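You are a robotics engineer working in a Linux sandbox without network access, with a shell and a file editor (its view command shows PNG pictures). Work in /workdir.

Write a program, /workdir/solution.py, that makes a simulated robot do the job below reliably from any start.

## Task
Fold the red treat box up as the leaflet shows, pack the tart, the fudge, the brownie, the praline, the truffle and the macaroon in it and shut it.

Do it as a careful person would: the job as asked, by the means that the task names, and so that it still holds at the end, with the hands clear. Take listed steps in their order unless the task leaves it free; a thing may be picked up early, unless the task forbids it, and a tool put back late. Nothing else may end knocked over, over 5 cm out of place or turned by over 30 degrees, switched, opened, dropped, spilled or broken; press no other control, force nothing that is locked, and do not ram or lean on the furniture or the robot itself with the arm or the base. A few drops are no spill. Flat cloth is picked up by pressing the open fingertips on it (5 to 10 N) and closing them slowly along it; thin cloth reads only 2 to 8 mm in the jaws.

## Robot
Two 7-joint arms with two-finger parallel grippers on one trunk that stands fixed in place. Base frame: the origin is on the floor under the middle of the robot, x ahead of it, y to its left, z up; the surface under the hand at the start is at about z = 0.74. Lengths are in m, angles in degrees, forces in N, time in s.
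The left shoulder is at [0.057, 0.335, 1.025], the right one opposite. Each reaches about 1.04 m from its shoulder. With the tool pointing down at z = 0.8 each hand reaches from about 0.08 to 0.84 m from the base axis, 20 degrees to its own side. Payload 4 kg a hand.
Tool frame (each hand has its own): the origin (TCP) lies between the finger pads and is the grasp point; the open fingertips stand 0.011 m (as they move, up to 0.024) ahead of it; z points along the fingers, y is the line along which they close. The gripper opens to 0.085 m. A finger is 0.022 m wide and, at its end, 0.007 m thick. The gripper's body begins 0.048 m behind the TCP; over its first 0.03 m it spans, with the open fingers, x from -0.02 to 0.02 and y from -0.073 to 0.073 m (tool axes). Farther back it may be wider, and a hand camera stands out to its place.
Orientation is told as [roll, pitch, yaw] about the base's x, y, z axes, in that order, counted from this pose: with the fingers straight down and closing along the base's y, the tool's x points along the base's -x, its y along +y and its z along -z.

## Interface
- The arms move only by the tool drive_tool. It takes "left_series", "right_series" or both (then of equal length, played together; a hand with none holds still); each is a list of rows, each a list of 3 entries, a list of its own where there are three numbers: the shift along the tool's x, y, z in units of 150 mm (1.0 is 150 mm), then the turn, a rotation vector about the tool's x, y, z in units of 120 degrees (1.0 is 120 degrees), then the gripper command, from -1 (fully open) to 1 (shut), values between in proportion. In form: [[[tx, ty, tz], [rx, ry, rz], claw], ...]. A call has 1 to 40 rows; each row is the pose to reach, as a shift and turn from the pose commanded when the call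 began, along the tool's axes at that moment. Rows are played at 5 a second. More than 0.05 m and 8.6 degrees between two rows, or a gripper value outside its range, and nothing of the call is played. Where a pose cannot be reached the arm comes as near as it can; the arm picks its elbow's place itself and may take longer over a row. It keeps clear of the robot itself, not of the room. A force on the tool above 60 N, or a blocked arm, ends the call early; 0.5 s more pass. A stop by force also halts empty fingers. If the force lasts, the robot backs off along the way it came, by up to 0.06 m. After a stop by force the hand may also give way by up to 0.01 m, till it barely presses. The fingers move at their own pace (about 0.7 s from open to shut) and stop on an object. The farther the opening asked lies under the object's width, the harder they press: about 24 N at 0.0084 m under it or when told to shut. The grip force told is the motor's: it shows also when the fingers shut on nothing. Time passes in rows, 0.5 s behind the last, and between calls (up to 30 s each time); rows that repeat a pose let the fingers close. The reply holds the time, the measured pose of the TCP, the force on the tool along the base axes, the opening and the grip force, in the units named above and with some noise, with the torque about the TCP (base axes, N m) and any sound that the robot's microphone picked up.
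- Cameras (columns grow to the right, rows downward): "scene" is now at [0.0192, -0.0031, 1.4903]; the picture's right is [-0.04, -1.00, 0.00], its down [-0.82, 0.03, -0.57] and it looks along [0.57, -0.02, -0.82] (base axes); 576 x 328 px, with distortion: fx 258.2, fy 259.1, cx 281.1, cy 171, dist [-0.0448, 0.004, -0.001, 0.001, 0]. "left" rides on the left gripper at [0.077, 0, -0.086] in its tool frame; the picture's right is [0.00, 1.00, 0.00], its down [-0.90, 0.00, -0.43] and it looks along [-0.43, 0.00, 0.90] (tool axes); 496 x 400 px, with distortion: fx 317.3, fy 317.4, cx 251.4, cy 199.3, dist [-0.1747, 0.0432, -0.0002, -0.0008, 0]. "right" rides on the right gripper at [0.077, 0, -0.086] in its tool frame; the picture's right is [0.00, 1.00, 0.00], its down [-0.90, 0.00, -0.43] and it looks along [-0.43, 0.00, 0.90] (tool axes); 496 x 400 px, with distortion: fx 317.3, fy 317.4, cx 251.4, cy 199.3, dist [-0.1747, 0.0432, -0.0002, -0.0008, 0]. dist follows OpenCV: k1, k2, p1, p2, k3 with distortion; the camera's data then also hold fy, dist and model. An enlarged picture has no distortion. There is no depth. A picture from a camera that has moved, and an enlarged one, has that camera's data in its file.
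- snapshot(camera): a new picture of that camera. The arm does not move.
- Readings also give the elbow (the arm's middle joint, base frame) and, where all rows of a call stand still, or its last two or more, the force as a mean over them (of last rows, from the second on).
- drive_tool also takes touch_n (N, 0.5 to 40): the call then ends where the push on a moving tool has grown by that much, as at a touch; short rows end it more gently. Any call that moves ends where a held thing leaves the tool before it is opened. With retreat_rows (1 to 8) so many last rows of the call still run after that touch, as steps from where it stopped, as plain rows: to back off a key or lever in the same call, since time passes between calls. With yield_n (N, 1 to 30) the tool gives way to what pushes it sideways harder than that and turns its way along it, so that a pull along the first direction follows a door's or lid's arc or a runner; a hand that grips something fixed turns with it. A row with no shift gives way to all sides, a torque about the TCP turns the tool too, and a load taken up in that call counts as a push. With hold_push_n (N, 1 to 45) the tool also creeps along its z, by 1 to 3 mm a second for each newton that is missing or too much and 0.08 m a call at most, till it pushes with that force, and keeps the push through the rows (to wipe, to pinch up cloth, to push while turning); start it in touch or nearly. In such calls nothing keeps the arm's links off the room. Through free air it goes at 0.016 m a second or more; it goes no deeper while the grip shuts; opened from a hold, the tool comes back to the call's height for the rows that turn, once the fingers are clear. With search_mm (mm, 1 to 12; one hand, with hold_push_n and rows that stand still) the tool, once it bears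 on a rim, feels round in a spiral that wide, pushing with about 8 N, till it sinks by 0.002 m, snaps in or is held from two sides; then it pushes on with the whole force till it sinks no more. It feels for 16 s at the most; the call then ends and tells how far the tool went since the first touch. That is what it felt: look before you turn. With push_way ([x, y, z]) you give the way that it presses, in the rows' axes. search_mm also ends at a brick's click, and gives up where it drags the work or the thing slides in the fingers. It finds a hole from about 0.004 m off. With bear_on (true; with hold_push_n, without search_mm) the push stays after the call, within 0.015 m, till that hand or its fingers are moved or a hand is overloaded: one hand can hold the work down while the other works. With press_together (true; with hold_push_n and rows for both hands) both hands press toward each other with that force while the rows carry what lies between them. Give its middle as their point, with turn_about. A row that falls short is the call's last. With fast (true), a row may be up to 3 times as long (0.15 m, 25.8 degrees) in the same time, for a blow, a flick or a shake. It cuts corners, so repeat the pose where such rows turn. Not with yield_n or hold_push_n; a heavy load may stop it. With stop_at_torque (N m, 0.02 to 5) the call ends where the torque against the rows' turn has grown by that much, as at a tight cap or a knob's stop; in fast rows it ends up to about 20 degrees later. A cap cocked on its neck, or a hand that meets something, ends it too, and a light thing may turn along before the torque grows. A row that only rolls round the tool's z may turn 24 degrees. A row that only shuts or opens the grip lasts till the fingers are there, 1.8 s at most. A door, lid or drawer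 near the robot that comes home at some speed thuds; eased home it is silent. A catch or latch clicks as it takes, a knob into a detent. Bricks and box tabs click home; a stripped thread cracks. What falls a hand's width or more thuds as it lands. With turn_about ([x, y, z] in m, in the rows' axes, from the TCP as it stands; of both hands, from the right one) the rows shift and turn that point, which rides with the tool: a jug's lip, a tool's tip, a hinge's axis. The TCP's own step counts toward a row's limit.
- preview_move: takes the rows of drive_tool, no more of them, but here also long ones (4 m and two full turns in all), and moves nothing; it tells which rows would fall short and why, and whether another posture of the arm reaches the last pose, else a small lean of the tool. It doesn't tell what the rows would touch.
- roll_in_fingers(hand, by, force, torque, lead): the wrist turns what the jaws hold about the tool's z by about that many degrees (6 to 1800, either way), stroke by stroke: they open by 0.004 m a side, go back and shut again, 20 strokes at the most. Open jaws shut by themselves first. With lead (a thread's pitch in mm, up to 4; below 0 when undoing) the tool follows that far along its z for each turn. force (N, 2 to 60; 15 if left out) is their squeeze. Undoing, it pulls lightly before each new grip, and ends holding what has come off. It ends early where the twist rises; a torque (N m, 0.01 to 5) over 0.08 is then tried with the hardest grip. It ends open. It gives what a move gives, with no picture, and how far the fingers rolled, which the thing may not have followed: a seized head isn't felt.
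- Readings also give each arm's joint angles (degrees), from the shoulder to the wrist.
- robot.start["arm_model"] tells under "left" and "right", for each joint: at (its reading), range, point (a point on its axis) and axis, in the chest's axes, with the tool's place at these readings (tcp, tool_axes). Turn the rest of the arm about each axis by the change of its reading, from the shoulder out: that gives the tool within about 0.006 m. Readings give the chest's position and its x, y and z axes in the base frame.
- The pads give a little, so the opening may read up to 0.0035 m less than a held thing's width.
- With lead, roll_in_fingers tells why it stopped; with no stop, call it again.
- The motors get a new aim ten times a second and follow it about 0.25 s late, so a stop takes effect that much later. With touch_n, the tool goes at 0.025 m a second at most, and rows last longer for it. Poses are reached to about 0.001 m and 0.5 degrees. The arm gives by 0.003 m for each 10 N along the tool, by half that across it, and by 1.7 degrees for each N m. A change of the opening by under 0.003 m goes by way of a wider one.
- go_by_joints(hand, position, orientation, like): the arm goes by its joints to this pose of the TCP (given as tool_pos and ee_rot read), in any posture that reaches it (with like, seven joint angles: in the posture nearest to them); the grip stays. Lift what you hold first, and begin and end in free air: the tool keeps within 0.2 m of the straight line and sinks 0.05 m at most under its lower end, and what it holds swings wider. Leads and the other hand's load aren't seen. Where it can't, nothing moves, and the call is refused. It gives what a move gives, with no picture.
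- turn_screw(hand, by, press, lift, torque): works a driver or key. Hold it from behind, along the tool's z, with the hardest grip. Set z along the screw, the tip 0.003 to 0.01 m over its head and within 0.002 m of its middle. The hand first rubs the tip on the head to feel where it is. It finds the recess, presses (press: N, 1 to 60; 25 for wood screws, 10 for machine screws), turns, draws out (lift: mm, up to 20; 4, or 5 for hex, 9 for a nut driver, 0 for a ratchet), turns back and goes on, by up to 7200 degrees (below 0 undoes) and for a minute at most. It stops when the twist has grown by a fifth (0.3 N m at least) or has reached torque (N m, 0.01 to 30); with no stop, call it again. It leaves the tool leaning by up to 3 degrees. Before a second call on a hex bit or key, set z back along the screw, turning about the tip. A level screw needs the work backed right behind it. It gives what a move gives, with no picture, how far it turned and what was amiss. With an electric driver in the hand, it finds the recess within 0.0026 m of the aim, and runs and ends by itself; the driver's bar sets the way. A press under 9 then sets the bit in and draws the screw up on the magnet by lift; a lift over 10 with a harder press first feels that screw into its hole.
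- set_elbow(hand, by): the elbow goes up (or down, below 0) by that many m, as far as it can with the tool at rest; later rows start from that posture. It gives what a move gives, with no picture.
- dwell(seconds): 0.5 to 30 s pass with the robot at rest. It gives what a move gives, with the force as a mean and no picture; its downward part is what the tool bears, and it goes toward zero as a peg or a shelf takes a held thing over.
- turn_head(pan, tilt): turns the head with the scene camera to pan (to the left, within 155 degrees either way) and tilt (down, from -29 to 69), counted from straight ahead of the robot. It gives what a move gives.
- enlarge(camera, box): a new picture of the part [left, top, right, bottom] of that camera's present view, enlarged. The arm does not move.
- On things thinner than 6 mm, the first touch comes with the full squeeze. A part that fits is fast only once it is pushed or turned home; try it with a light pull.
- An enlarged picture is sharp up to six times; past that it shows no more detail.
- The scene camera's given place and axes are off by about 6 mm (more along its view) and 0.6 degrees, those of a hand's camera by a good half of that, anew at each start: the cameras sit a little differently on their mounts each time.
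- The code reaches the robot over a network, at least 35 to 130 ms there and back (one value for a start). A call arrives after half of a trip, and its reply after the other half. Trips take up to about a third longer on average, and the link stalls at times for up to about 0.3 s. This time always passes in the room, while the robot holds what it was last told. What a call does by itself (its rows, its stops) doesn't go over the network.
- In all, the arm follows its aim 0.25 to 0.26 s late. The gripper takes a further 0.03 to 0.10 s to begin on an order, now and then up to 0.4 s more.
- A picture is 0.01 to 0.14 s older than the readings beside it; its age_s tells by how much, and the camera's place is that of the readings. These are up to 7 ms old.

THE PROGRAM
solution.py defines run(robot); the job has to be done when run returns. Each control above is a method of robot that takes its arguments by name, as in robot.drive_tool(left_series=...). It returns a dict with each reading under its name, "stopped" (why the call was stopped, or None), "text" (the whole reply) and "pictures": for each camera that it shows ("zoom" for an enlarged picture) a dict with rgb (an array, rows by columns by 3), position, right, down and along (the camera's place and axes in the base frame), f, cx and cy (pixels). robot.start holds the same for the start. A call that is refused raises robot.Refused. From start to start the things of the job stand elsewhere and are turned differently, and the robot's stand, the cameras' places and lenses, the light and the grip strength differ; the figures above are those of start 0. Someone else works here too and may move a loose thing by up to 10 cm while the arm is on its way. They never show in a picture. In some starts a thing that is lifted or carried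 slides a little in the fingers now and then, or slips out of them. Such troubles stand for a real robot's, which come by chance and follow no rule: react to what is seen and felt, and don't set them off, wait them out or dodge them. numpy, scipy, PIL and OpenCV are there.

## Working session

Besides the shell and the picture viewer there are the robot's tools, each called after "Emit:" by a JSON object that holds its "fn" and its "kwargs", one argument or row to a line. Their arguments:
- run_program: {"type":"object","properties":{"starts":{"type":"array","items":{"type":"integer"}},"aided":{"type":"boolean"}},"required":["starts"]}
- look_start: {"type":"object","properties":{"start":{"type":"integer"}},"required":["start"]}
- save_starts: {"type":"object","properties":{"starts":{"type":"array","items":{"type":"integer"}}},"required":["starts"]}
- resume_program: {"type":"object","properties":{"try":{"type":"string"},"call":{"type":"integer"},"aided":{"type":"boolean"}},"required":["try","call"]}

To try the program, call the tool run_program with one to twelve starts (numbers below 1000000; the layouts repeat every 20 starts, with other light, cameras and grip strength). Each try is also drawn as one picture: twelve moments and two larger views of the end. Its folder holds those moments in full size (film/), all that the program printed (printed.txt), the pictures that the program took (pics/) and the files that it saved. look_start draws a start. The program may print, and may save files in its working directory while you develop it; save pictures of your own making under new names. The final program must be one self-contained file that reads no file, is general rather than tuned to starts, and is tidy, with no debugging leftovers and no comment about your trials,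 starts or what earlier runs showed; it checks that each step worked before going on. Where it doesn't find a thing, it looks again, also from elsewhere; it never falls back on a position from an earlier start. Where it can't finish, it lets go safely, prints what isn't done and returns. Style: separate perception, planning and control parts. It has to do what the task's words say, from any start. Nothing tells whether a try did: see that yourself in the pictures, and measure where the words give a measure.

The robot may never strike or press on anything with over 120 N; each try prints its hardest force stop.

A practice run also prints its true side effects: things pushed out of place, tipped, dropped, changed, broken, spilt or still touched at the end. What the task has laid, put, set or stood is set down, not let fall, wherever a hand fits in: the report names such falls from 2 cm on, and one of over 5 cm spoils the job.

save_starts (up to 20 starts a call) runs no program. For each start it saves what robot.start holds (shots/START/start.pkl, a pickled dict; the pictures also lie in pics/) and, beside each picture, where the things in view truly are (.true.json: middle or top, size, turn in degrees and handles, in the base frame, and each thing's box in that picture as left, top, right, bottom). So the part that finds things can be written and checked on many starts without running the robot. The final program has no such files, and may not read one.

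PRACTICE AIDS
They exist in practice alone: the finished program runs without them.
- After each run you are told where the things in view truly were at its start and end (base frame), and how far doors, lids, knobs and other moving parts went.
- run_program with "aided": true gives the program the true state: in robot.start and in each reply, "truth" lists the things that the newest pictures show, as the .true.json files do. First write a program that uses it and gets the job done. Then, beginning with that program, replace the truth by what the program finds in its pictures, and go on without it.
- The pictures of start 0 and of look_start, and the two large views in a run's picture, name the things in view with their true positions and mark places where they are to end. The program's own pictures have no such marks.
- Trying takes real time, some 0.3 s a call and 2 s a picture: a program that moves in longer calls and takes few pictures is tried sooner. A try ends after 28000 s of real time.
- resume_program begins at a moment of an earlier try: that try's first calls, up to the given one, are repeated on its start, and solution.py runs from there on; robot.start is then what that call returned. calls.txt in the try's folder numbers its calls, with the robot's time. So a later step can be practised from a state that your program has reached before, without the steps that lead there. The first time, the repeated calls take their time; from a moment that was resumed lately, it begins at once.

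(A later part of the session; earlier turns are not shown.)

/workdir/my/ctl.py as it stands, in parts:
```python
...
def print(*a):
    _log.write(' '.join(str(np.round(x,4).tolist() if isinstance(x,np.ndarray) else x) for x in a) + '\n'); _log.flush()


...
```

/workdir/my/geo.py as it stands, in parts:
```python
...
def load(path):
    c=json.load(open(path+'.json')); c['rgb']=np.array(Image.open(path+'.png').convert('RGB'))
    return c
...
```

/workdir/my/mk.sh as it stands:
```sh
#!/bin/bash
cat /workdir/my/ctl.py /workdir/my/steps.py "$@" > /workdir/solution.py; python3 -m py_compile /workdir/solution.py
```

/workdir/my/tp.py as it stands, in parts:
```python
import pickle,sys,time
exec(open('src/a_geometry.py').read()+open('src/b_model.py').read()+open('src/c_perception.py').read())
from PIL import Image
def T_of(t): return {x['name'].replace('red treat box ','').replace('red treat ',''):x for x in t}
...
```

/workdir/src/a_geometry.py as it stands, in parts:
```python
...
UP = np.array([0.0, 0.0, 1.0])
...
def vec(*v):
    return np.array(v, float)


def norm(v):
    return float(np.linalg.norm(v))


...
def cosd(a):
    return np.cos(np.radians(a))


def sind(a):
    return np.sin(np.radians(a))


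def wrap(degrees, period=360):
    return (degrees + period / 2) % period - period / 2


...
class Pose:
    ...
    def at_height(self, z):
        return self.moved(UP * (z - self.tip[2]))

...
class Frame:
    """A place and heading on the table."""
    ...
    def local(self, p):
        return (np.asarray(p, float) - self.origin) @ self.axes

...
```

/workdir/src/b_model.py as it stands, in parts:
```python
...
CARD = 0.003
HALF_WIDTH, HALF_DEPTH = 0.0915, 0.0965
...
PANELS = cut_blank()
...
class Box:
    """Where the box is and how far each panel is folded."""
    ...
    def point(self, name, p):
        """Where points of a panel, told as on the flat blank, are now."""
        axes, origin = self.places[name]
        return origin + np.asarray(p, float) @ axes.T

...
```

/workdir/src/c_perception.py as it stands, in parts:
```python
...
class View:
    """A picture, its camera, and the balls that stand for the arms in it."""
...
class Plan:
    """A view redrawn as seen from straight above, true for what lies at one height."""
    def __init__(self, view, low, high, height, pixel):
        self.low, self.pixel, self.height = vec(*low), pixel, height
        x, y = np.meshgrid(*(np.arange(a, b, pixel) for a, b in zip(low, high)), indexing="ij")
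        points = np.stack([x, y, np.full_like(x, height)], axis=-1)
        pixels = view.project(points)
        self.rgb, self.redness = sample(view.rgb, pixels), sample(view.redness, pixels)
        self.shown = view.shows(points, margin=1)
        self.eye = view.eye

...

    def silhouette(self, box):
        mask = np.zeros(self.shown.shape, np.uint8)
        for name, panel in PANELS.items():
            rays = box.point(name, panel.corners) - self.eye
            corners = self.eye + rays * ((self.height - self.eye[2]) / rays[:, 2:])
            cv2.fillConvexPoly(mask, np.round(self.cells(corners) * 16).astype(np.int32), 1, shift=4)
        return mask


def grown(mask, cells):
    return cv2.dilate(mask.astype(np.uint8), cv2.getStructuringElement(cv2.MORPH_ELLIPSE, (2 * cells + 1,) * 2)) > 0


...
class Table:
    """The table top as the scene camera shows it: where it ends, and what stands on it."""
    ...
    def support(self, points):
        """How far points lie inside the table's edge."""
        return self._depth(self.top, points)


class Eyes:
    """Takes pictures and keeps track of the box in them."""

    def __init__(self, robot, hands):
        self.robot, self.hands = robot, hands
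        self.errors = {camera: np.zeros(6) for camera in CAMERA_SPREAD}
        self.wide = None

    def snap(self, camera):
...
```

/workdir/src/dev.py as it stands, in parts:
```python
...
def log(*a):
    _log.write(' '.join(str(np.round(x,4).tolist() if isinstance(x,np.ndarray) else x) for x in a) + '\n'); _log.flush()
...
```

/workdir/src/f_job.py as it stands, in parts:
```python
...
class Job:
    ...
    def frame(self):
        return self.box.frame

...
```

View /workdir/my/m1.png

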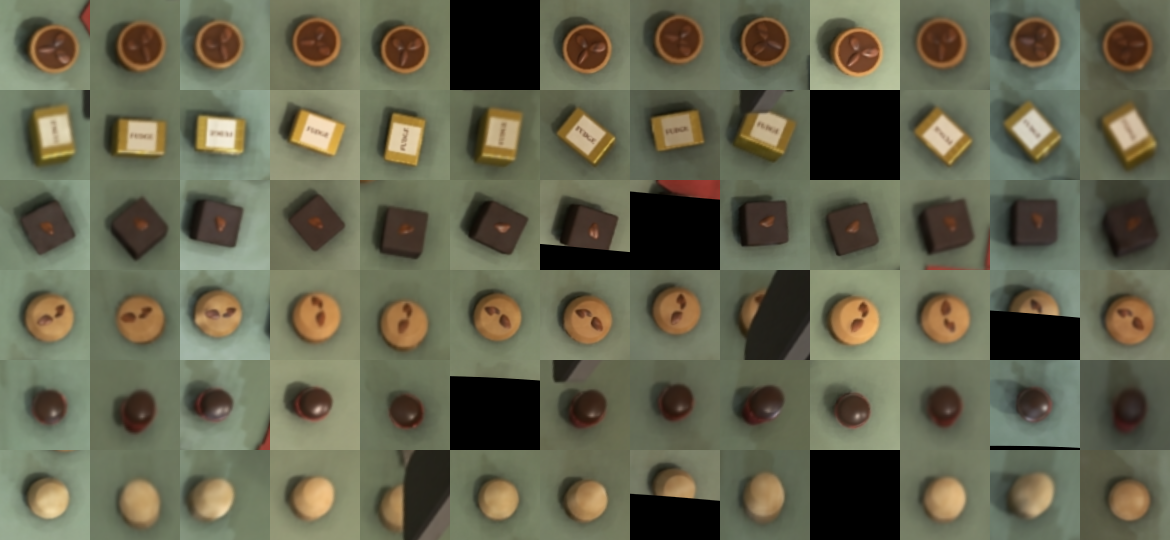

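```bash
cd /workdir; python3 - <<'E'
def sub(p,a,b,n=1):
    s=open(p).read(); assert a in s,(p,a); open(p,'w').write(s.replace(a,b,n))
c='src/c_perception.py'
open('src/b_model.py','a').write('''
class Treat:
    """A kind of treat: length, width and height; its colour (see tint) beside the table's; its place in the box."""

    def __init__(self, size, is_round, tint, slot):
        self.size, self.is_round, self.tint, self.slot = vec(*size), is_round, vec(*tint), vec(*slot, CARD)
        around = np.arange(0, 360, 22.5) if is_round else np.arange(45, 360, 90)
        ring = np.stack([cosd(around), sind(around), 0 * around], axis=1)
        self.outline = (ring if is_round else np.sign(ring)) * self.size / 2
        self.width, self.height = size[1:]


TREATS = {"tart": Treat((0.048, 0.047, 0.018), True, (0, 0, 0), (-0.053, 0.024)),
          "fudge": Treat((0.048, 0.034, 0.018), False, (0, 0, 0), (-0.053, -0.035)),
          "brownie": Treat((0.042, 0.042, 0.018), False, (0, 0, 0), (0.0, 0.027)),
          "praline": Treat((0.048, 0.047, 0.017), True, (0, 0, 0), (0.053, 0.024)),
          "truffle": Treat((0.033, 0.032, 0.026), True, (0, 0, 0), (0.053, -0.035)),
          "macaroon": Treat((0.041, 0.040, 0.025), True, (0, 0, 0), (0.0, -0.034))}

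''')
sub(c,'''        points = np.stack([x, y, np.full_like(x, height)], axis=-1)
''','''        self.points = points = np.stack([x, y, np.full_like(x, height)], axis=-1)
''')
sub(c,'''    def silhouette(self, box):
        mask = np.zeros(self.shown.shape, np.uint8)
        for name, panel in PANELS.items():
            rays = box.point(name, panel.corners) - self.eye
            corners = self.eye + rays * ((self.height - self.eye[2]) / rays[:, 2:])
            cv2.fillConvexPoly(mask, np.round(self.cells(corners) * 16).astype(np.int32), 1, shift=4)
        return mask
''','''    def at_height(self, points, height):
        """Where the lines of sight through these points pass a height."""
        rays = points - self.eye
        return self.eye + rays * ((height - self.eye[2]) / np.minimum(rays[..., 2:], -0.02))

    def covered(self, *solids):
        """What convex solids, each told by its corners, cover."""
        mask = np.zeros(self.shown.shape, np.uint8)
        for corners in solids:
            cells = np.round(self.cells(self.at_height(corners, self.height)) * 16).astype(np.int32)
            cv2.fillConvexPoly(mask, cv2.convexHull(cells), 1, shift=4)
        return mask

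    def silhouette(self, box):
        return self.covered(*(box.point(name, panel.corners) for name, panel in PANELS.items()))
''')
sub(c,'''class Eyes:''','''def tint(rgb):
    """Lightness, red over green and green over blue, all as logarithms."""
    red, green, blue = np.moveaxis(np.log(rgb + 6.0), -1, 0)
    return np.stack([(red + green + blue) / 3, red - green, green - blue], axis=-1)


class Blob:
    """A patch in a plan that is neither table nor card."""

    def __init__(self, plan, mask, colour):
        self.plan, self.mask, self.tint = plan, mask, colour
        self.middle, self.area = plan.points[mask].mean(axis=0), mask.sum() * plan.pixel ** 2

    def as_treat(self, treat, box):
        """Where the treat would stand if the patch is one, and how badly it fits."""
        inside = np.abs(box.frame.local(self.middle)[:2]).max() < HALF_WIDTH
        ground = box.frame.origin[2] + CARD * inside
        foot = self.plan.at_height(self.middle, ground + treat.height / 2) - UP * treat.height / 2
        best = (-1, None)
        for yaw in [0] if treat.is_round else np.arange(0, 180, 4):
            ring = Frame(foot, yaw).point(treat.outline)
            shape = self.plan.covered(np.vstack([ring, ring + UP * treat.height])) > 0
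            best = max(best, (np.sum(shape & self.mask) / np.sum(shape | self.mask), yaw))
        return Frame(foot, best[1]), norm((self.tint - treat.tint) / (0.25, 0.08, 0.12)) + 6 * (1 - best[0])


def find_blobs(view, box, table, middle, reach):
    """Patches of a treat's size on the table or in the box, within reach (m) of a point."""
    plan = Plan(view, middle[:2] - reach, middle[:2] + reach, box.frame.origin[2] + 0.011, 0.0015)
    tints, card = tint(plan.rgb), plan.silhouette(box) > 0
    seen = plan.shown & (table.support(plan.points) > -0.006)
    bare = seen & ~grown(card, 6) & (plan.redness < 0.02)
    if bare.sum() < 200:
        return []
    ground = np.median(tints[bare], axis=0)
    mask = seen & (tints[..., 1] > ground[1] + 0.14)
    if np.sum(seen & card) > 200:
        red = np.median(tints[seen & card], axis=0)
        mask &= ~(grown(card, 4) & (tints[..., 1] > red[1] - 0.3) & (tints[..., 2] < red[2] + 0.22))
    disc = cv2.getStructuringElement(cv2.MORPH_ELLIPSE, (9, 9))
    mask = cv2.morphologyEx(cv2.morphologyEx(mask.astype(np.uint8), cv2.MORPH_CLOSE, np.ones((3, 3))), cv2.MORPH_OPEN, disc)
    count, labels = cv2.connectedComponents(mask)
    blobs = []
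    for label in range(1, count):
        patch = labels == label
        if 0.0003 < patch.sum() * plan.pixel ** 2 < 0.004 and plan.shown[grown(patch, 2)].all():
            core = ~grown(~patch, 2)
            blobs.append(Blob(plan, patch, tint(plan.rgb[core].mean(axis=0)) - ground))
    return blobs


def name_blobs(blobs, names, box):
    """Where each of the named treats stands, as far as a patch can be it."""
    fits = [[blob.as_treat(TREATS[name], box) for name in names] for blob in blobs]
    misfit = np.array([[min(fit[1], 9.0) for fit in row] for row in fits]).reshape(len(blobs), len(names))
    return {names[j]: fits[i][j][0] for i, j in zip(*linear_sum_assignment(misfit)) if misfit[i, j] < 9.0}


class Eyes:''')
E
cat > my/t6.py <<'E'
__name__='x'
exec(open('my/tp.py').read())
import json
F={n:[] for n in TREATS}; tiles=[]
for s in range(20):
    st=pickle.load(open(f'shots/{s}/start.pkl','rb'))
    T=T_of(json.load(open(f'shots/{s}/pics/000_scene.true.json'))['things']); b=T['box']
    sv=View('scene',st['pictures']['scene'],[],np.zeros(6))
    box=Box(Frame([*b['centre'][:2],.74],b['yaw']%360-180)); tb=Table(sv,box)
    for cam in ('scene','left'):
        T=T_of(json.load(open(f'shots/{s}/pics/000_{cam}.true.json'))['things'])
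        v=View(cam,st['pictures'][cam],[],np.zeros(6)); t=time.time()
        blobs=find_blobs(v,box,tb,vec(.52,.15),.36); got=name_blobs(blobs,list(TREATS),box); t=time.time()-t
        out=[]
        for n in TREATS:
            if n not in T: continue
            c=np.array(T[n]['centre']); near=[q for q in blobs if norm((q.middle-c)[:2])<.02]
            if near: f,m=near[0].as_treat(TREATS[n],box); F[n].append([*near[0].tint,near[0].area*1e6,m,wrap(f.yaw-T[n]['yaw'],90 if n=='brownie' else 180),cam=='left'])
            if not near: out.append(n+' unseen')
            elif n not in got or norm((got[n].origin-c)[:2])>.02: out.append(n+' WRONG')
        extra=[np.round(q.middle[:2],2).tolist() for q in blobs if min(norm((q.middle-np.array(T[n]['centre']))[:2]) for n in TREATS if n in T)>.02]
        if (out or extra) and len(sys.argv)>1: print(s,cam,out,extra,round(t,1))
for n,f in F.items():
    f=np.array(f)
    for k in (0,1): g=f[f[:,-1]==k]; print(n,k,len(g),np.round(np.median(g,0)[:6],2),np.round(g.std(0)[:6],2),'max misfit',g[:,4].max().round(1))
E
python3 my/t6.py
```

```text
tart 0 20 [-4.200e-01  4.500e-01  2.800e-01  2.385e+03  6.850e+00  1.900e+01] [9.0000e-02 3.0000e-02 3.0000e-02 1.0244e+02 3.4000e-01 5.3090e+01] max misfit 7.3
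tart 1 14 [-5.0000e-01  5.1000e-01  3.0000e-01  2.0925e+03  7.8100e+00  1.0500e+01] [6.000e-02 2.000e-02 4.000e-02 7.065e+01 3.000e-01 5.472e+01] max misfit 8.2
fudge 0 20 [ 3.00000e-01  2.10000e-01  1.60000e-01  2.11725e+03  4.00000e+00
 -3.00000e+00] [1.0000e-01 1.0000e-02 5.0000e-02 1.4594e+02 2.0000e-01 4.2500e+00] max misfit 4.4
fudge 1 16 [2.90000e-01 2.10000e-01 1.80000e-01 2.00138e+03 3.96000e+00 0.00000e+00] [1.0000e-01 2.0000e-02 1.0000e-01 4.2577e+02 1.5500e+00 1.5210e+01] max misfit 10.2
brownie 0 20 [-6.800e-01  3.200e-01  0.000e+00  1.818e+03  6.430e+00  9.500e+00] [9.000e-02 1.000e-02 2.000e-02 8.392e+01 3.100e-01 1.209e+01] max misfit 7.0
brownie 1 16 [-6.60000e-01  3.20000e-01 -3.00000e-02  1.91925e+03  5.96000e+00
  5.50000e+00] [1.0000e-01 2.0000e-02 3.0000e-02 1.4263e+02 3.2000e-01 5.6600e+00] max misfit 6.7
praline 0 19 [1.00e-02 3.70e-01 2.40e-01 2.25e+03 5.52e+00 2.60e+01] [6.0000e-02 1.0000e-02 1.0000e-02 1.1367e+02 2.1000e-01 4.6530e+01] max misfit 5.9
praline 1 16 [-1.00000e-02  4.00000e-01  2.70000e-01  1.98675e+03  5.98000e+00
  3.00000e+00] [6.0000e-02 1.0000e-02 1.0000e-02 2.9366e+02 8.2000e-01 4.6480e+01] max misfit 9.3
truffle 0 20 [-7.20000e-01  3.90000e-01  8.00000e-02  1.15088e+03  7.49000e+00
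 -1.65000e+01] [1.200e-01 3.000e-02 3.000e-02 9.356e+01 5.100e-01 4.094e+01] max misfit 8.7
truffle 1 18 [-7.50000e-01  4.10000e-01  3.00000e-02  1.13062e+03  7.56000e+00
 -9.00000e+00] [9.000e-02 5.000e-02 4.000e-02 8.985e+01 9.200e-01 4.106e+01] max misfit 8.9
macaroon 0 20 [ 2.90000e-01  2.50000e-01  1.40000e-01  1.74825e+03  4.73000e+00
 -1.30000e+01] [9.0000e-02 1.0000e-02 2.0000e-02 1.3247e+02 1.9000e-01 4.7160e+01] max misfit 5.4
macaroon 1 16 [ 2.2000e-01  2.7000e-01  1.6000e-01  1.5525e+03  5.1900e+00 -6.5000e+00] [8.0000e-02 2.0000e-02 2.0000e-02 1.5366e+02 5.1000e-01 4.8060e+01] max misfit 6.8
```

```bash
cd /workdir; python3 - <<'E'
p='src/b_model.py'; s=open(p).read()
for n,t in dict(tart=(-0.46,0.48,0.29),fudge=(0.30,0.21,0.17),brownie=(-0.67,0.32,-0.01),praline=(0.0,0.385,0.255),truffle=(-0.73,0.40,0.05),macaroon=(0.26,0.26,0.15)).items():
    i=s.index('"%s": Treat'%n); j=s.index('(0, 0, 0)',i); s=s[:j]+str(t)+s[j+9:]
open(p,'w').write(s)
p='my/t6.py'; s=open(p).read(); s=s.replace("import json","import json; np.set_printoptions(suppress=True,linewidth=200)"); open(p,'w').write(s)
E
python3 my/t6.py v
```

```text
0 scene [] [[0.59, 0.46], [0.72, -0.03], [0.73, -0.12], [0.85, 0.04]] 0.3
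0 left [] [[0.52, 0.45], [0.63, 0.45], [0.74, -0.03]] 0.2
1 scene [] [[0.78, 0.17], [0.79, 0.36], [0.8, 0.39], [0.8, 0.3], [0.83, 0.14]] 0.3
1 left [] [[0.82, -0.2], [0.83, 0.36]] 0.2
2 scene [] [[0.81, 0.44]] 0.2
3 scene [] [[0.8, 0.4], [0.79, -0.18], [0.86, 0.45]] 0.2
3 left ['fudge WRONG'] [[0.83, 0.46], [0.81, -0.05], [0.82, 0.02], [0.86, -0.05]] 0.2
4 scene ['tart WRONG'] [[0.49, -0.03], [0.6, -0.01], [0.68, -0.04], [0.72, -0.17], [0.86, 0.31], [0.87, 0.47]] 0.3
4 left [] [[0.85, 0.49]] 0.2
5 scene [] [[0.4, 0.4], [0.87, 0.34]] 0.2
5 left ['tart unseen', 'truffle unseen'] [[0.46, 0.4], [0.59, 0.4], [0.82, 0.4], [0.85, 0.05], [0.87, -0.05]] 0.2
6 scene [] [[0.61, 0.41], [0.8, 0.38]] 0.2
6 left ['brownie unseen'] [[0.71, 0.03], [0.78, 0.41], [0.77, -0.0]] 0.2
7 scene [] [[0.23, 0.5], [0.32, 0.5], [0.42, 0.51], [0.46, 0.51]] 0.2
7 left ['brownie unseen', 'macaroon unseen'] [[0.35, 0.5], [0.46, 0.5], [0.6, 0.5], [0.66, 0.14], [0.78, 0.5], [0.85, 0.06], [0.86, 0.04]] 0.3
8 scene [] [[0.4, 0.51], [0.85, -0.19], [0.87, 0.0]] 0.2
8 left [] [[0.73, 0.1], [0.76, 0.08], [0.77, 0.11], [0.85, 0.5], [0.87, -0.07]] 0.3
9 scene [] [[0.87, -0.2]] 0.2
9 left ['fudge unseen', 'macaroon unseen'] [] 0.1
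10 scene [] [[0.8, -0.08], [0.85, 0.49], [0.86, 0.33]] 0.2
10 left [] [[0.83, 0.13]] 0.2
11 scene [] [[0.85, 0.4]] 0.2
11 left ['praline unseen'] [[0.69, 0.06], [0.76, -0.01]] 0.2
12 scene [] [[0.34, 0.19], [0.51, 0.5], [0.6, 0.5], [0.63, 0.03], [0.67, 0.05], [0.73, 0.4], [0.75, 0.5], [0.8, 0.42], [0.82, 0.5], [0.86, 0.48], [0.87, 0.03]] 0.4
12 left [] [[0.85, 0.04]] 0.2
13 scene [] [[0.64, -0.13], [0.67, -0.14]] 0.2
13 left ['tart unseen', 'fudge unseen', 'brownie unseen', 'praline unseen', 'macaroon unseen'] [[0.83, 0.22]] 0.1
14 left ['fudge unseen', 'praline unseen', 'macaroon unseen'] [[0.48, 0.41], [0.59, 0.41], [0.68, -0.07], [0.81, 0.41]] 0.2
15 scene [] [[0.5, -0.09], [0.59, -0.15], [0.65, -0.14]] 0.2
15 left ['tart unseen', 'brownie unseen'] [[0.65, -0.2], [0.81, -0.11]] 0.2
16 scene ['praline unseen'] [[0.36, 0.34], [0.5, 0.34], [0.52, 0.19], [0.69, 0.35], [0.77, -0.2], [0.72, -0.15], [0.78, 0.34], [0.79, -0.14], [0.86, -0.15]] 0.3
16 left ['tart unseen', 'fudge unseen', 'brownie WRONG'] [[0.84, 0.36], [0.86, -0.09]] 0.2
17 scene [] [[0.44, 0.46], [0.84, 0.37]] 0.2
17 left [] [[0.67, 0.06], [0.71, 0.43], [0.84, 0.45], [0.84, -0.02], [0.87, -0.07]] 0.3
18 scene [] [[0.73, -0.07], [0.75, -0.19]] 0.2
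18 left ['tart unseen'] [] 0.1
19 scene [] [[0.34, 0.45], [0.86, 0.39]] 0.2
19 left ['tart unseen', 'praline unseen', 'truffle unseen'] [[0.84, -0.02]] 0.1
tart 0 20 [  -0.42    0.45    0.28 2385.      1.15   19.  ] [  0.09   0.03   0.03 102.44   0.47  53.09] max misfit 2.5
tart 1 14 [  -0.5     0.51    0.3  2092.5     1.24   10.5 ] [ 0.06  0.02  0.04 70.65  0.19 54.72] max misfit 1.5
fudge 0 20 [   0.3     0.21    0.16 2117.25    1.34   -3.  ] [  0.1    0.01   0.05 145.94   0.32   4.25] max misfit 2.0
fudge 1 16 [   0.29    0.21    0.18 2001.38    1.13    0.  ] [  0.1    0.02   0.1  425.77   1.67  15.21] max misfit 7.9
brownie 0 20 [  -0.68    0.32    0.   1818.      1.9     9.5 ] [ 0.09  0.01  0.02 83.92  0.3  12.09] max misfit 2.7
brownie 1 16 [  -0.66    0.32   -0.03 1919.25    1.35    5.5 ] [  0.1    0.02   0.03 142.63   0.28   5.66] max misfit 2.1
praline 0 19 [   0.01    0.37    0.24 2250.      0.91   26.  ] [  0.06   0.01   0.01 113.67   0.2   46.53] max misfit 1.4
praline 1 16 [  -0.01    0.4     0.27 1986.75    0.84    3.  ] [  0.06   0.01   0.01 293.66   1.03  46.48] max misfit 5.0
truffle 0 20 [  -0.72    0.39    0.08 1150.88    2.13  -16.5 ] [ 0.12  0.03  0.03 93.56  0.53 40.94] max misfit 3.8
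truffle 1 18 [  -0.75    0.41    0.03 1130.62    2.35   -9.  ] [ 0.09  0.05  0.04 89.85  0.46 41.06] max misfit 3.1
macaroon 0 20 [   0.29    0.25    0.14 1748.25    1.56  -13.  ] [  0.09   0.01   0.02 132.47   0.28  47.16] max misfit 2.3
macaroon 1 16 [   0.22    0.27    0.16 1552.5     1.72   -6.5 ] [  0.08   0.02   0.02 153.66   0.7   48.06] max misfit 4.0
```

```bash
cd /workdir && ls && wc -l src/*.py && cat src/mk.sh
```

```text
__pycache__
my
pics
runs
shots
solution.py
src
start0
  119 src/a_geometry.py
  130 src/b_model.py
  368 src/c_perception.py
  139 src/d_planning.py
   76 src/dev.py
  138 src/e_control.py
  357 src/f_job.py
 1327 total
#!/bin/bash
# usage: mk.sh "python list of steps" [step run_dir...]
cd /workdir
cat src/a_*.py src/b_*.py src/c_*.py src/d_*.py src/e_*.py src/f_*.py src/dev.py > solution.py
[ -f my/extra.py ] && cat my/extra.py >> solution.py
steps=$1; step=$2; shift; shift; S=""
for d in "$@"; do
  R=$(grep "'step': '$step'" runs/$d/states.txt | head -1); n=$(echo $R | grep -o "'n': [0-9]*" | cut -c6-)
  t=$(awk -v n=$n '$1==n{print $2}' runs/$d/calls.txt); echo "resume $d call $n t $t"; S="$S ($t, $R),"
done
printf "\n\ndef run(robot):\n    S = [%s]\n    dev_run(robot, $steps, min(S, key=lambda s: abs(s[0] - robot.start['time']))[1] if S else None)\n" "$S" >> solution.py
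python3 -m py_compile solution.py
```

```bash
cd /workdir && cat src/a_geometry.py src/b_model.py
```

```text
"""Fold a roll-end treat box, pack six treats in it and shut it.

Parts: geometry and the model of the box; perception; planning; control; the job's steps.
Box axes: origin under the middle of the floor, y towards the front wall, z up.
"""
import cv2
import numpy as np
from scipy.optimize import least_squares, linear_sum_assignment
from scipy.spatial.transform import Rotation

# ======================================================================================
# Geometry
# ======================================================================================

UP = np.array([0.0, 0.0, 1.0])
TOOL_DOWN = np.diag([-1.0, 1.0, -1.0])
SHOULDER = {"left": np.array([0.057, 0.335, 1.025]), "right": np.array([0.057, -0.335, 1.025])}
ROUGH_TABLE_HEIGHT = 0.74
MAX_OPENING = 0.085
HALF_FINGER = 0.011
WRIST_TO_TCP = 0.3095
WRIST_RANGE = (0.255, 0.705)  # from the shoulder
GIVE = 0.0006  # m that an arm gives for each N
SPRAWL = 0.4  # share of that by which a hand that presses down strays away from its shoulder


class Failure(Exception):
    """A step did not work."""


def vec(*v):
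    return np.array(v, float)


def norm(v):
    return float(np.linalg.norm(v))


def unit(v):
    return np.asarray(v, float) / norm(v)


def cosd(a):
    return np.cos(np.radians(a))


def sind(a):
    return np.sin(np.radians(a))


def wrap(degrees, period=360):
    return (degrees + period / 2) % period - period / 2


def turn(axis, degrees):
    return cv2.Rodrigues(unit(axis) * np.radians(degrees))[0]


def tip_reach(opening):
    """How far the fingertips stand ahead of the TCP."""
    return float(np.interp(opening, [0, 0.02, 0.04, 0.06, 0.075, 0.085],
                           [0.024, 0.0236, 0.0222, 0.0188, 0.0148, 0.011]))


class Pose:
    """A hand's pose, told by the point midway between its fingertips."""

    def __init__(self, tip, axes, opening=0.0):
        self.tip, self.axes, self.opening = np.asarray(tip, float), axes, opening

    @property
    def tcp(self):
        return self.tip - self.axes[:, 2] * tip_reach(self.opening)

    @property
    def wrist(self):
        return self.tcp - self.axes[:, 2] * WRIST_TO_TCP

    def behind(self, distance, x=0.0, y=0.0):
        """A point of the hand, so far up from its fingertips."""
        return self.tip + self.axes @ vec(x, y, -distance)

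    def moved(self, shift):
        return Pose(self.tip + shift, self.axes, self.opening)

    def at_height(self, z):
        return self.moved(UP * (z - self.tip[2]))

    def opened(self, opening):
        return Pose(self.tip, self.axes, opening)


class Frame:
    """A place and heading on the table."""

    def __init__(self, origin, yaw):
        self.origin, self.yaw, self.axes = np.asarray(origin, float), float(yaw), turn(UP, yaw)

    def point(self, p):
        return self.origin + self.way(p)

    def way(self, d):
        return np.asarray(d, float) @ self.axes.T

    def local(self, p):
        return (np.asarray(p, float) - self.origin) @ self.axes

    def tool(self, yaw, lean=(0, 0)):
        """Tool axes: fingers down, turned by yaw, the wrist leaning so many degrees towards x and y."""
        tilt = cv2.Rodrigues(np.radians([-lean[1], lean[0], 0.0]))[0]
        return self.axes @ tilt @ turn(UP, yaw) @ TOOL_DOWN

    def pose(self, p, yaw=180, lean=(0, 0), opening=0.0):
        return Pose(self.point(p), self.tool(yaw, lean), opening)

    def towards(self, other, share):
        return Frame(self.origin + (other.origin - self.origin) * share,
                     self.yaw + wrap(other.yaw - self.yaw) * share)

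# --------------------------------------------------------------------------------------
# The box: stiff panels, told by their corners on the flat blank, that turn about folds
# --------------------------------------------------------------------------------------

CARD = 0.003
HALF_WIDTH, HALF_DEPTH = 0.0915, 0.0965
WALL = 0.0553
EAR_FOLD = 0.0932
LID_FOLD, FLAP_FOLD, WING_FOLD = -0.1518, -0.335, 0.087
SIDES = {-1: "near", 1: "far"}
ENDS = {-1: "back", 1: "front"}


class Panel:
    """A convex piece of card whose first two corners span the fold that joins it to its parent."""

    def __init__(self, parent, corners):
        self.parent = parent
        self.corners = np.array([[x, y, CARD / 2] for x, y in corners])
        self.runs = np.roll(self.corners, -1, axis=0) - self.corners
        outward = np.array([unit(np.cross(run, UP)) for run in self.runs])
        outward *= np.sign(outward[0] @ (self.corners[0] - self.corners.mean(axis=0)))
        self.out = -outward[0]
        self.length = float(np.max((self.corners - self.corners[0]) @ self.out))
        self.normals = np.vstack([outward, UP, -UP])
        self.offsets = np.append(np.sum(outward * self.corners, axis=1), [CARD, 0.0])
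        self.is_cut = np.append(np.arange(len(corners)) > 0, [False, False])
        rim = [(corner + run * t + UP * face, unit(run))
               for corner, run in zip(self.corners, self.runs) if norm(run) > 0.012
               for t in np.linspace(0, 1, int(norm(run) / 0.007) + 2)[1:-1] for face in (-CARD / 2, CARD / 2)]
        self.rim, self.rim_way = map(np.array, zip(*rim))


def symmetric(half):
    """Corners of a panel that lies across the blank's long axis, from those on one side."""
    return [(-half[0][0], half[0][1])] + half + [(-x, y) for x, y in half[:0:-1]]


def cut_blank():
    top = HALF_DEPTH + WALL
    panels = {
        "floor": Panel(None, symmetric([(HALF_WIDTH, -HALF_DEPTH), (HALF_WIDTH, HALF_DEPTH)])),
        "front wall": Panel("floor", symmetric([(HALF_WIDTH, HALF_DEPTH), (HALF_WIDTH, top)])),
        "wall top": Panel("front wall", symmetric([(0.088, top), (0.088, 0.1583)])),
        "inner wall": Panel("wall top", symmetric([(0.088, 0.1583), (0.086, 0.2097)])),
        "back wall": Panel("floor", symmetric([(HALF_WIDTH, -HALF_DEPTH), (HALF_WIDTH, LID_FOLD)])),
        "lid": Panel("back wall", symmetric([(WING_FOLD, LID_FOLD), (WING_FOLD, FLAP_FOLD)])),
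        "flap": Panel("lid", symmetric([(0.082, FLAP_FOLD), (0.070, -0.3815)]))}
    side = [(HALF_WIDTH, -EAR_FOLD), (HALF_WIDTH, EAR_FOLD), (0.146, EAR_FOLD), (0.146, -EAR_FOLD)]
    ear = [(0.094, EAR_FOLD), (0.144, EAR_FOLD), (0.144, 0.134), (0.134, 0.1525), (0.094, 0.1525)]
    tab = [(0.033, 0.2097), (0.067, 0.2097), (0.067, 0.2127), (0.033, 0.2127)]
    wing = [(WING_FOLD, -0.328), (WING_FOLD, -0.156), (0.102, -0.164), (0.121, -0.182), (0.1335, -0.209), (0.1335, -0.31)]
    for sx, name in SIDES.items():
        panels[name + " side"] = Panel("floor", [(sx * x, y) for x, y in side])
        panels[name + " tab"] = Panel("inner wall", [(sx * x, y) for x, y in tab])
        panels[name + " wing"] = Panel("lid", [(sx * x, y) for x, y in wing])
        for sy, end in ENDS.items():
            panels["%s %s ear" % (name, end)] = Panel(name + " side", [(sx * x, sy * y) for x, y in ear])
    for panel in panels.values():
        if panel.parent and panel.length > CARD * 2:
            parent = panels[panel.parent]
            parent.is_cut &= parent.normals @ panel.out < 0.99
    return panels


PANELS = cut_blank()


def with_offspring(names):
    family = set(names)
    for name, panel in PANELS.items():
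        if panel.parent in family:
            family.add(name)
    return family


class Box:
    """Where the box is and how far each panel is folded."""

    def __init__(self, frame, angles=None):
        self.frame, self.angles = frame, angles or dict.fromkeys(PANELS, 0.0)
        self.places = {"floor": (frame.axes, frame.origin)}
        for name, panel in PANELS.items():
            if panel.parent:
                axes, origin = self.places[panel.parent]
                fold, pivot = turn(vec(panel.out[1], -panel.out[0], 0), self.angles[name]), panel.corners[0]
                self.places[name] = (axes @ fold, origin + axes @ (pivot - fold @ pivot))

    def folded(self, angles):
        return Box(self.frame, {**self.angles, **angles})

    def point(self, name, p):
        """Where points of a panel, told as on the flat blank, are now."""
        axes, origin = self.places[name]
        return origin + np.asarray(p, float) @ axes.T

    def cast(self, eye, rays):
        """For rays from one point: the panel that each meets first ("" for none), and whether on a red face."""
        depth, met, red = np.full(len(rays), np.inf), np.full(len(rays), "", object), np.zeros(len(rays), bool)
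        for name, panel in PANELS.items():
            axes, origin = self.places[name]
            normals = panel.normals @ axes.T
            slope = rays @ normals.T + 1e-12
            at = (panel.offsets - normals @ (eye - origin)) / slope
            enters = np.where(slope < 0, at, -np.inf)
            entry = enters.max(axis=1)
            hit = (entry > 0) & (entry < depth) & (entry < np.where(slope > 0, at, np.inf).min(axis=1))
            depth[hit], met[hit], red[hit] = entry[hit], name, ~panel.is_cut[enters[hit].argmax(axis=1)]
        return met, red



class Treat:
    """A kind of treat: length, width and height; its colour (see tint) beside the table's; its place in the box."""

    def __init__(self, size, is_round, tint, slot):
        self.size, self.is_round, self.tint, self.slot = vec(*size), is_round, vec(*tint), vec(*slot, CARD)
        around = np.arange(0, 360, 22.5) if is_round else np.arange(45, 360, 90)
        ring = np.stack([cosd(around), sind(around), 0 * around], axis=1)
        self.outline = (ring if is_round else np.sign(ring)) * self.size / 2
        self.width, self.height = size[1:]


TREATS = {"tart": Treat((0.048, 0.047, 0.018), True, (-0.46, 0.48, 0.29), (-0.053, 0.024)),
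          "fudge": Treat((0.048, 0.034, 0.018), False, (0.3, 0.21, 0.17), (-0.053, -0.035)),
          "brownie": Treat((0.042, 0.042, 0.018), False, (-0.67, 0.32, -0.01), (0.0, 0.027)),
          "praline": Treat((0.048, 0.047, 0.017), True, (0.0, 0.385, 0.255), (0.053, 0.024)),
          "truffle": Treat((0.033, 0.032, 0.026), True, (-0.73, 0.4, 0.05), (0.053, -0.035)),
          "macaroon": Treat((0.041, 0.040, 0.025), True, (0.26, 0.26, 0.15), (0.0, -0.034))}
```

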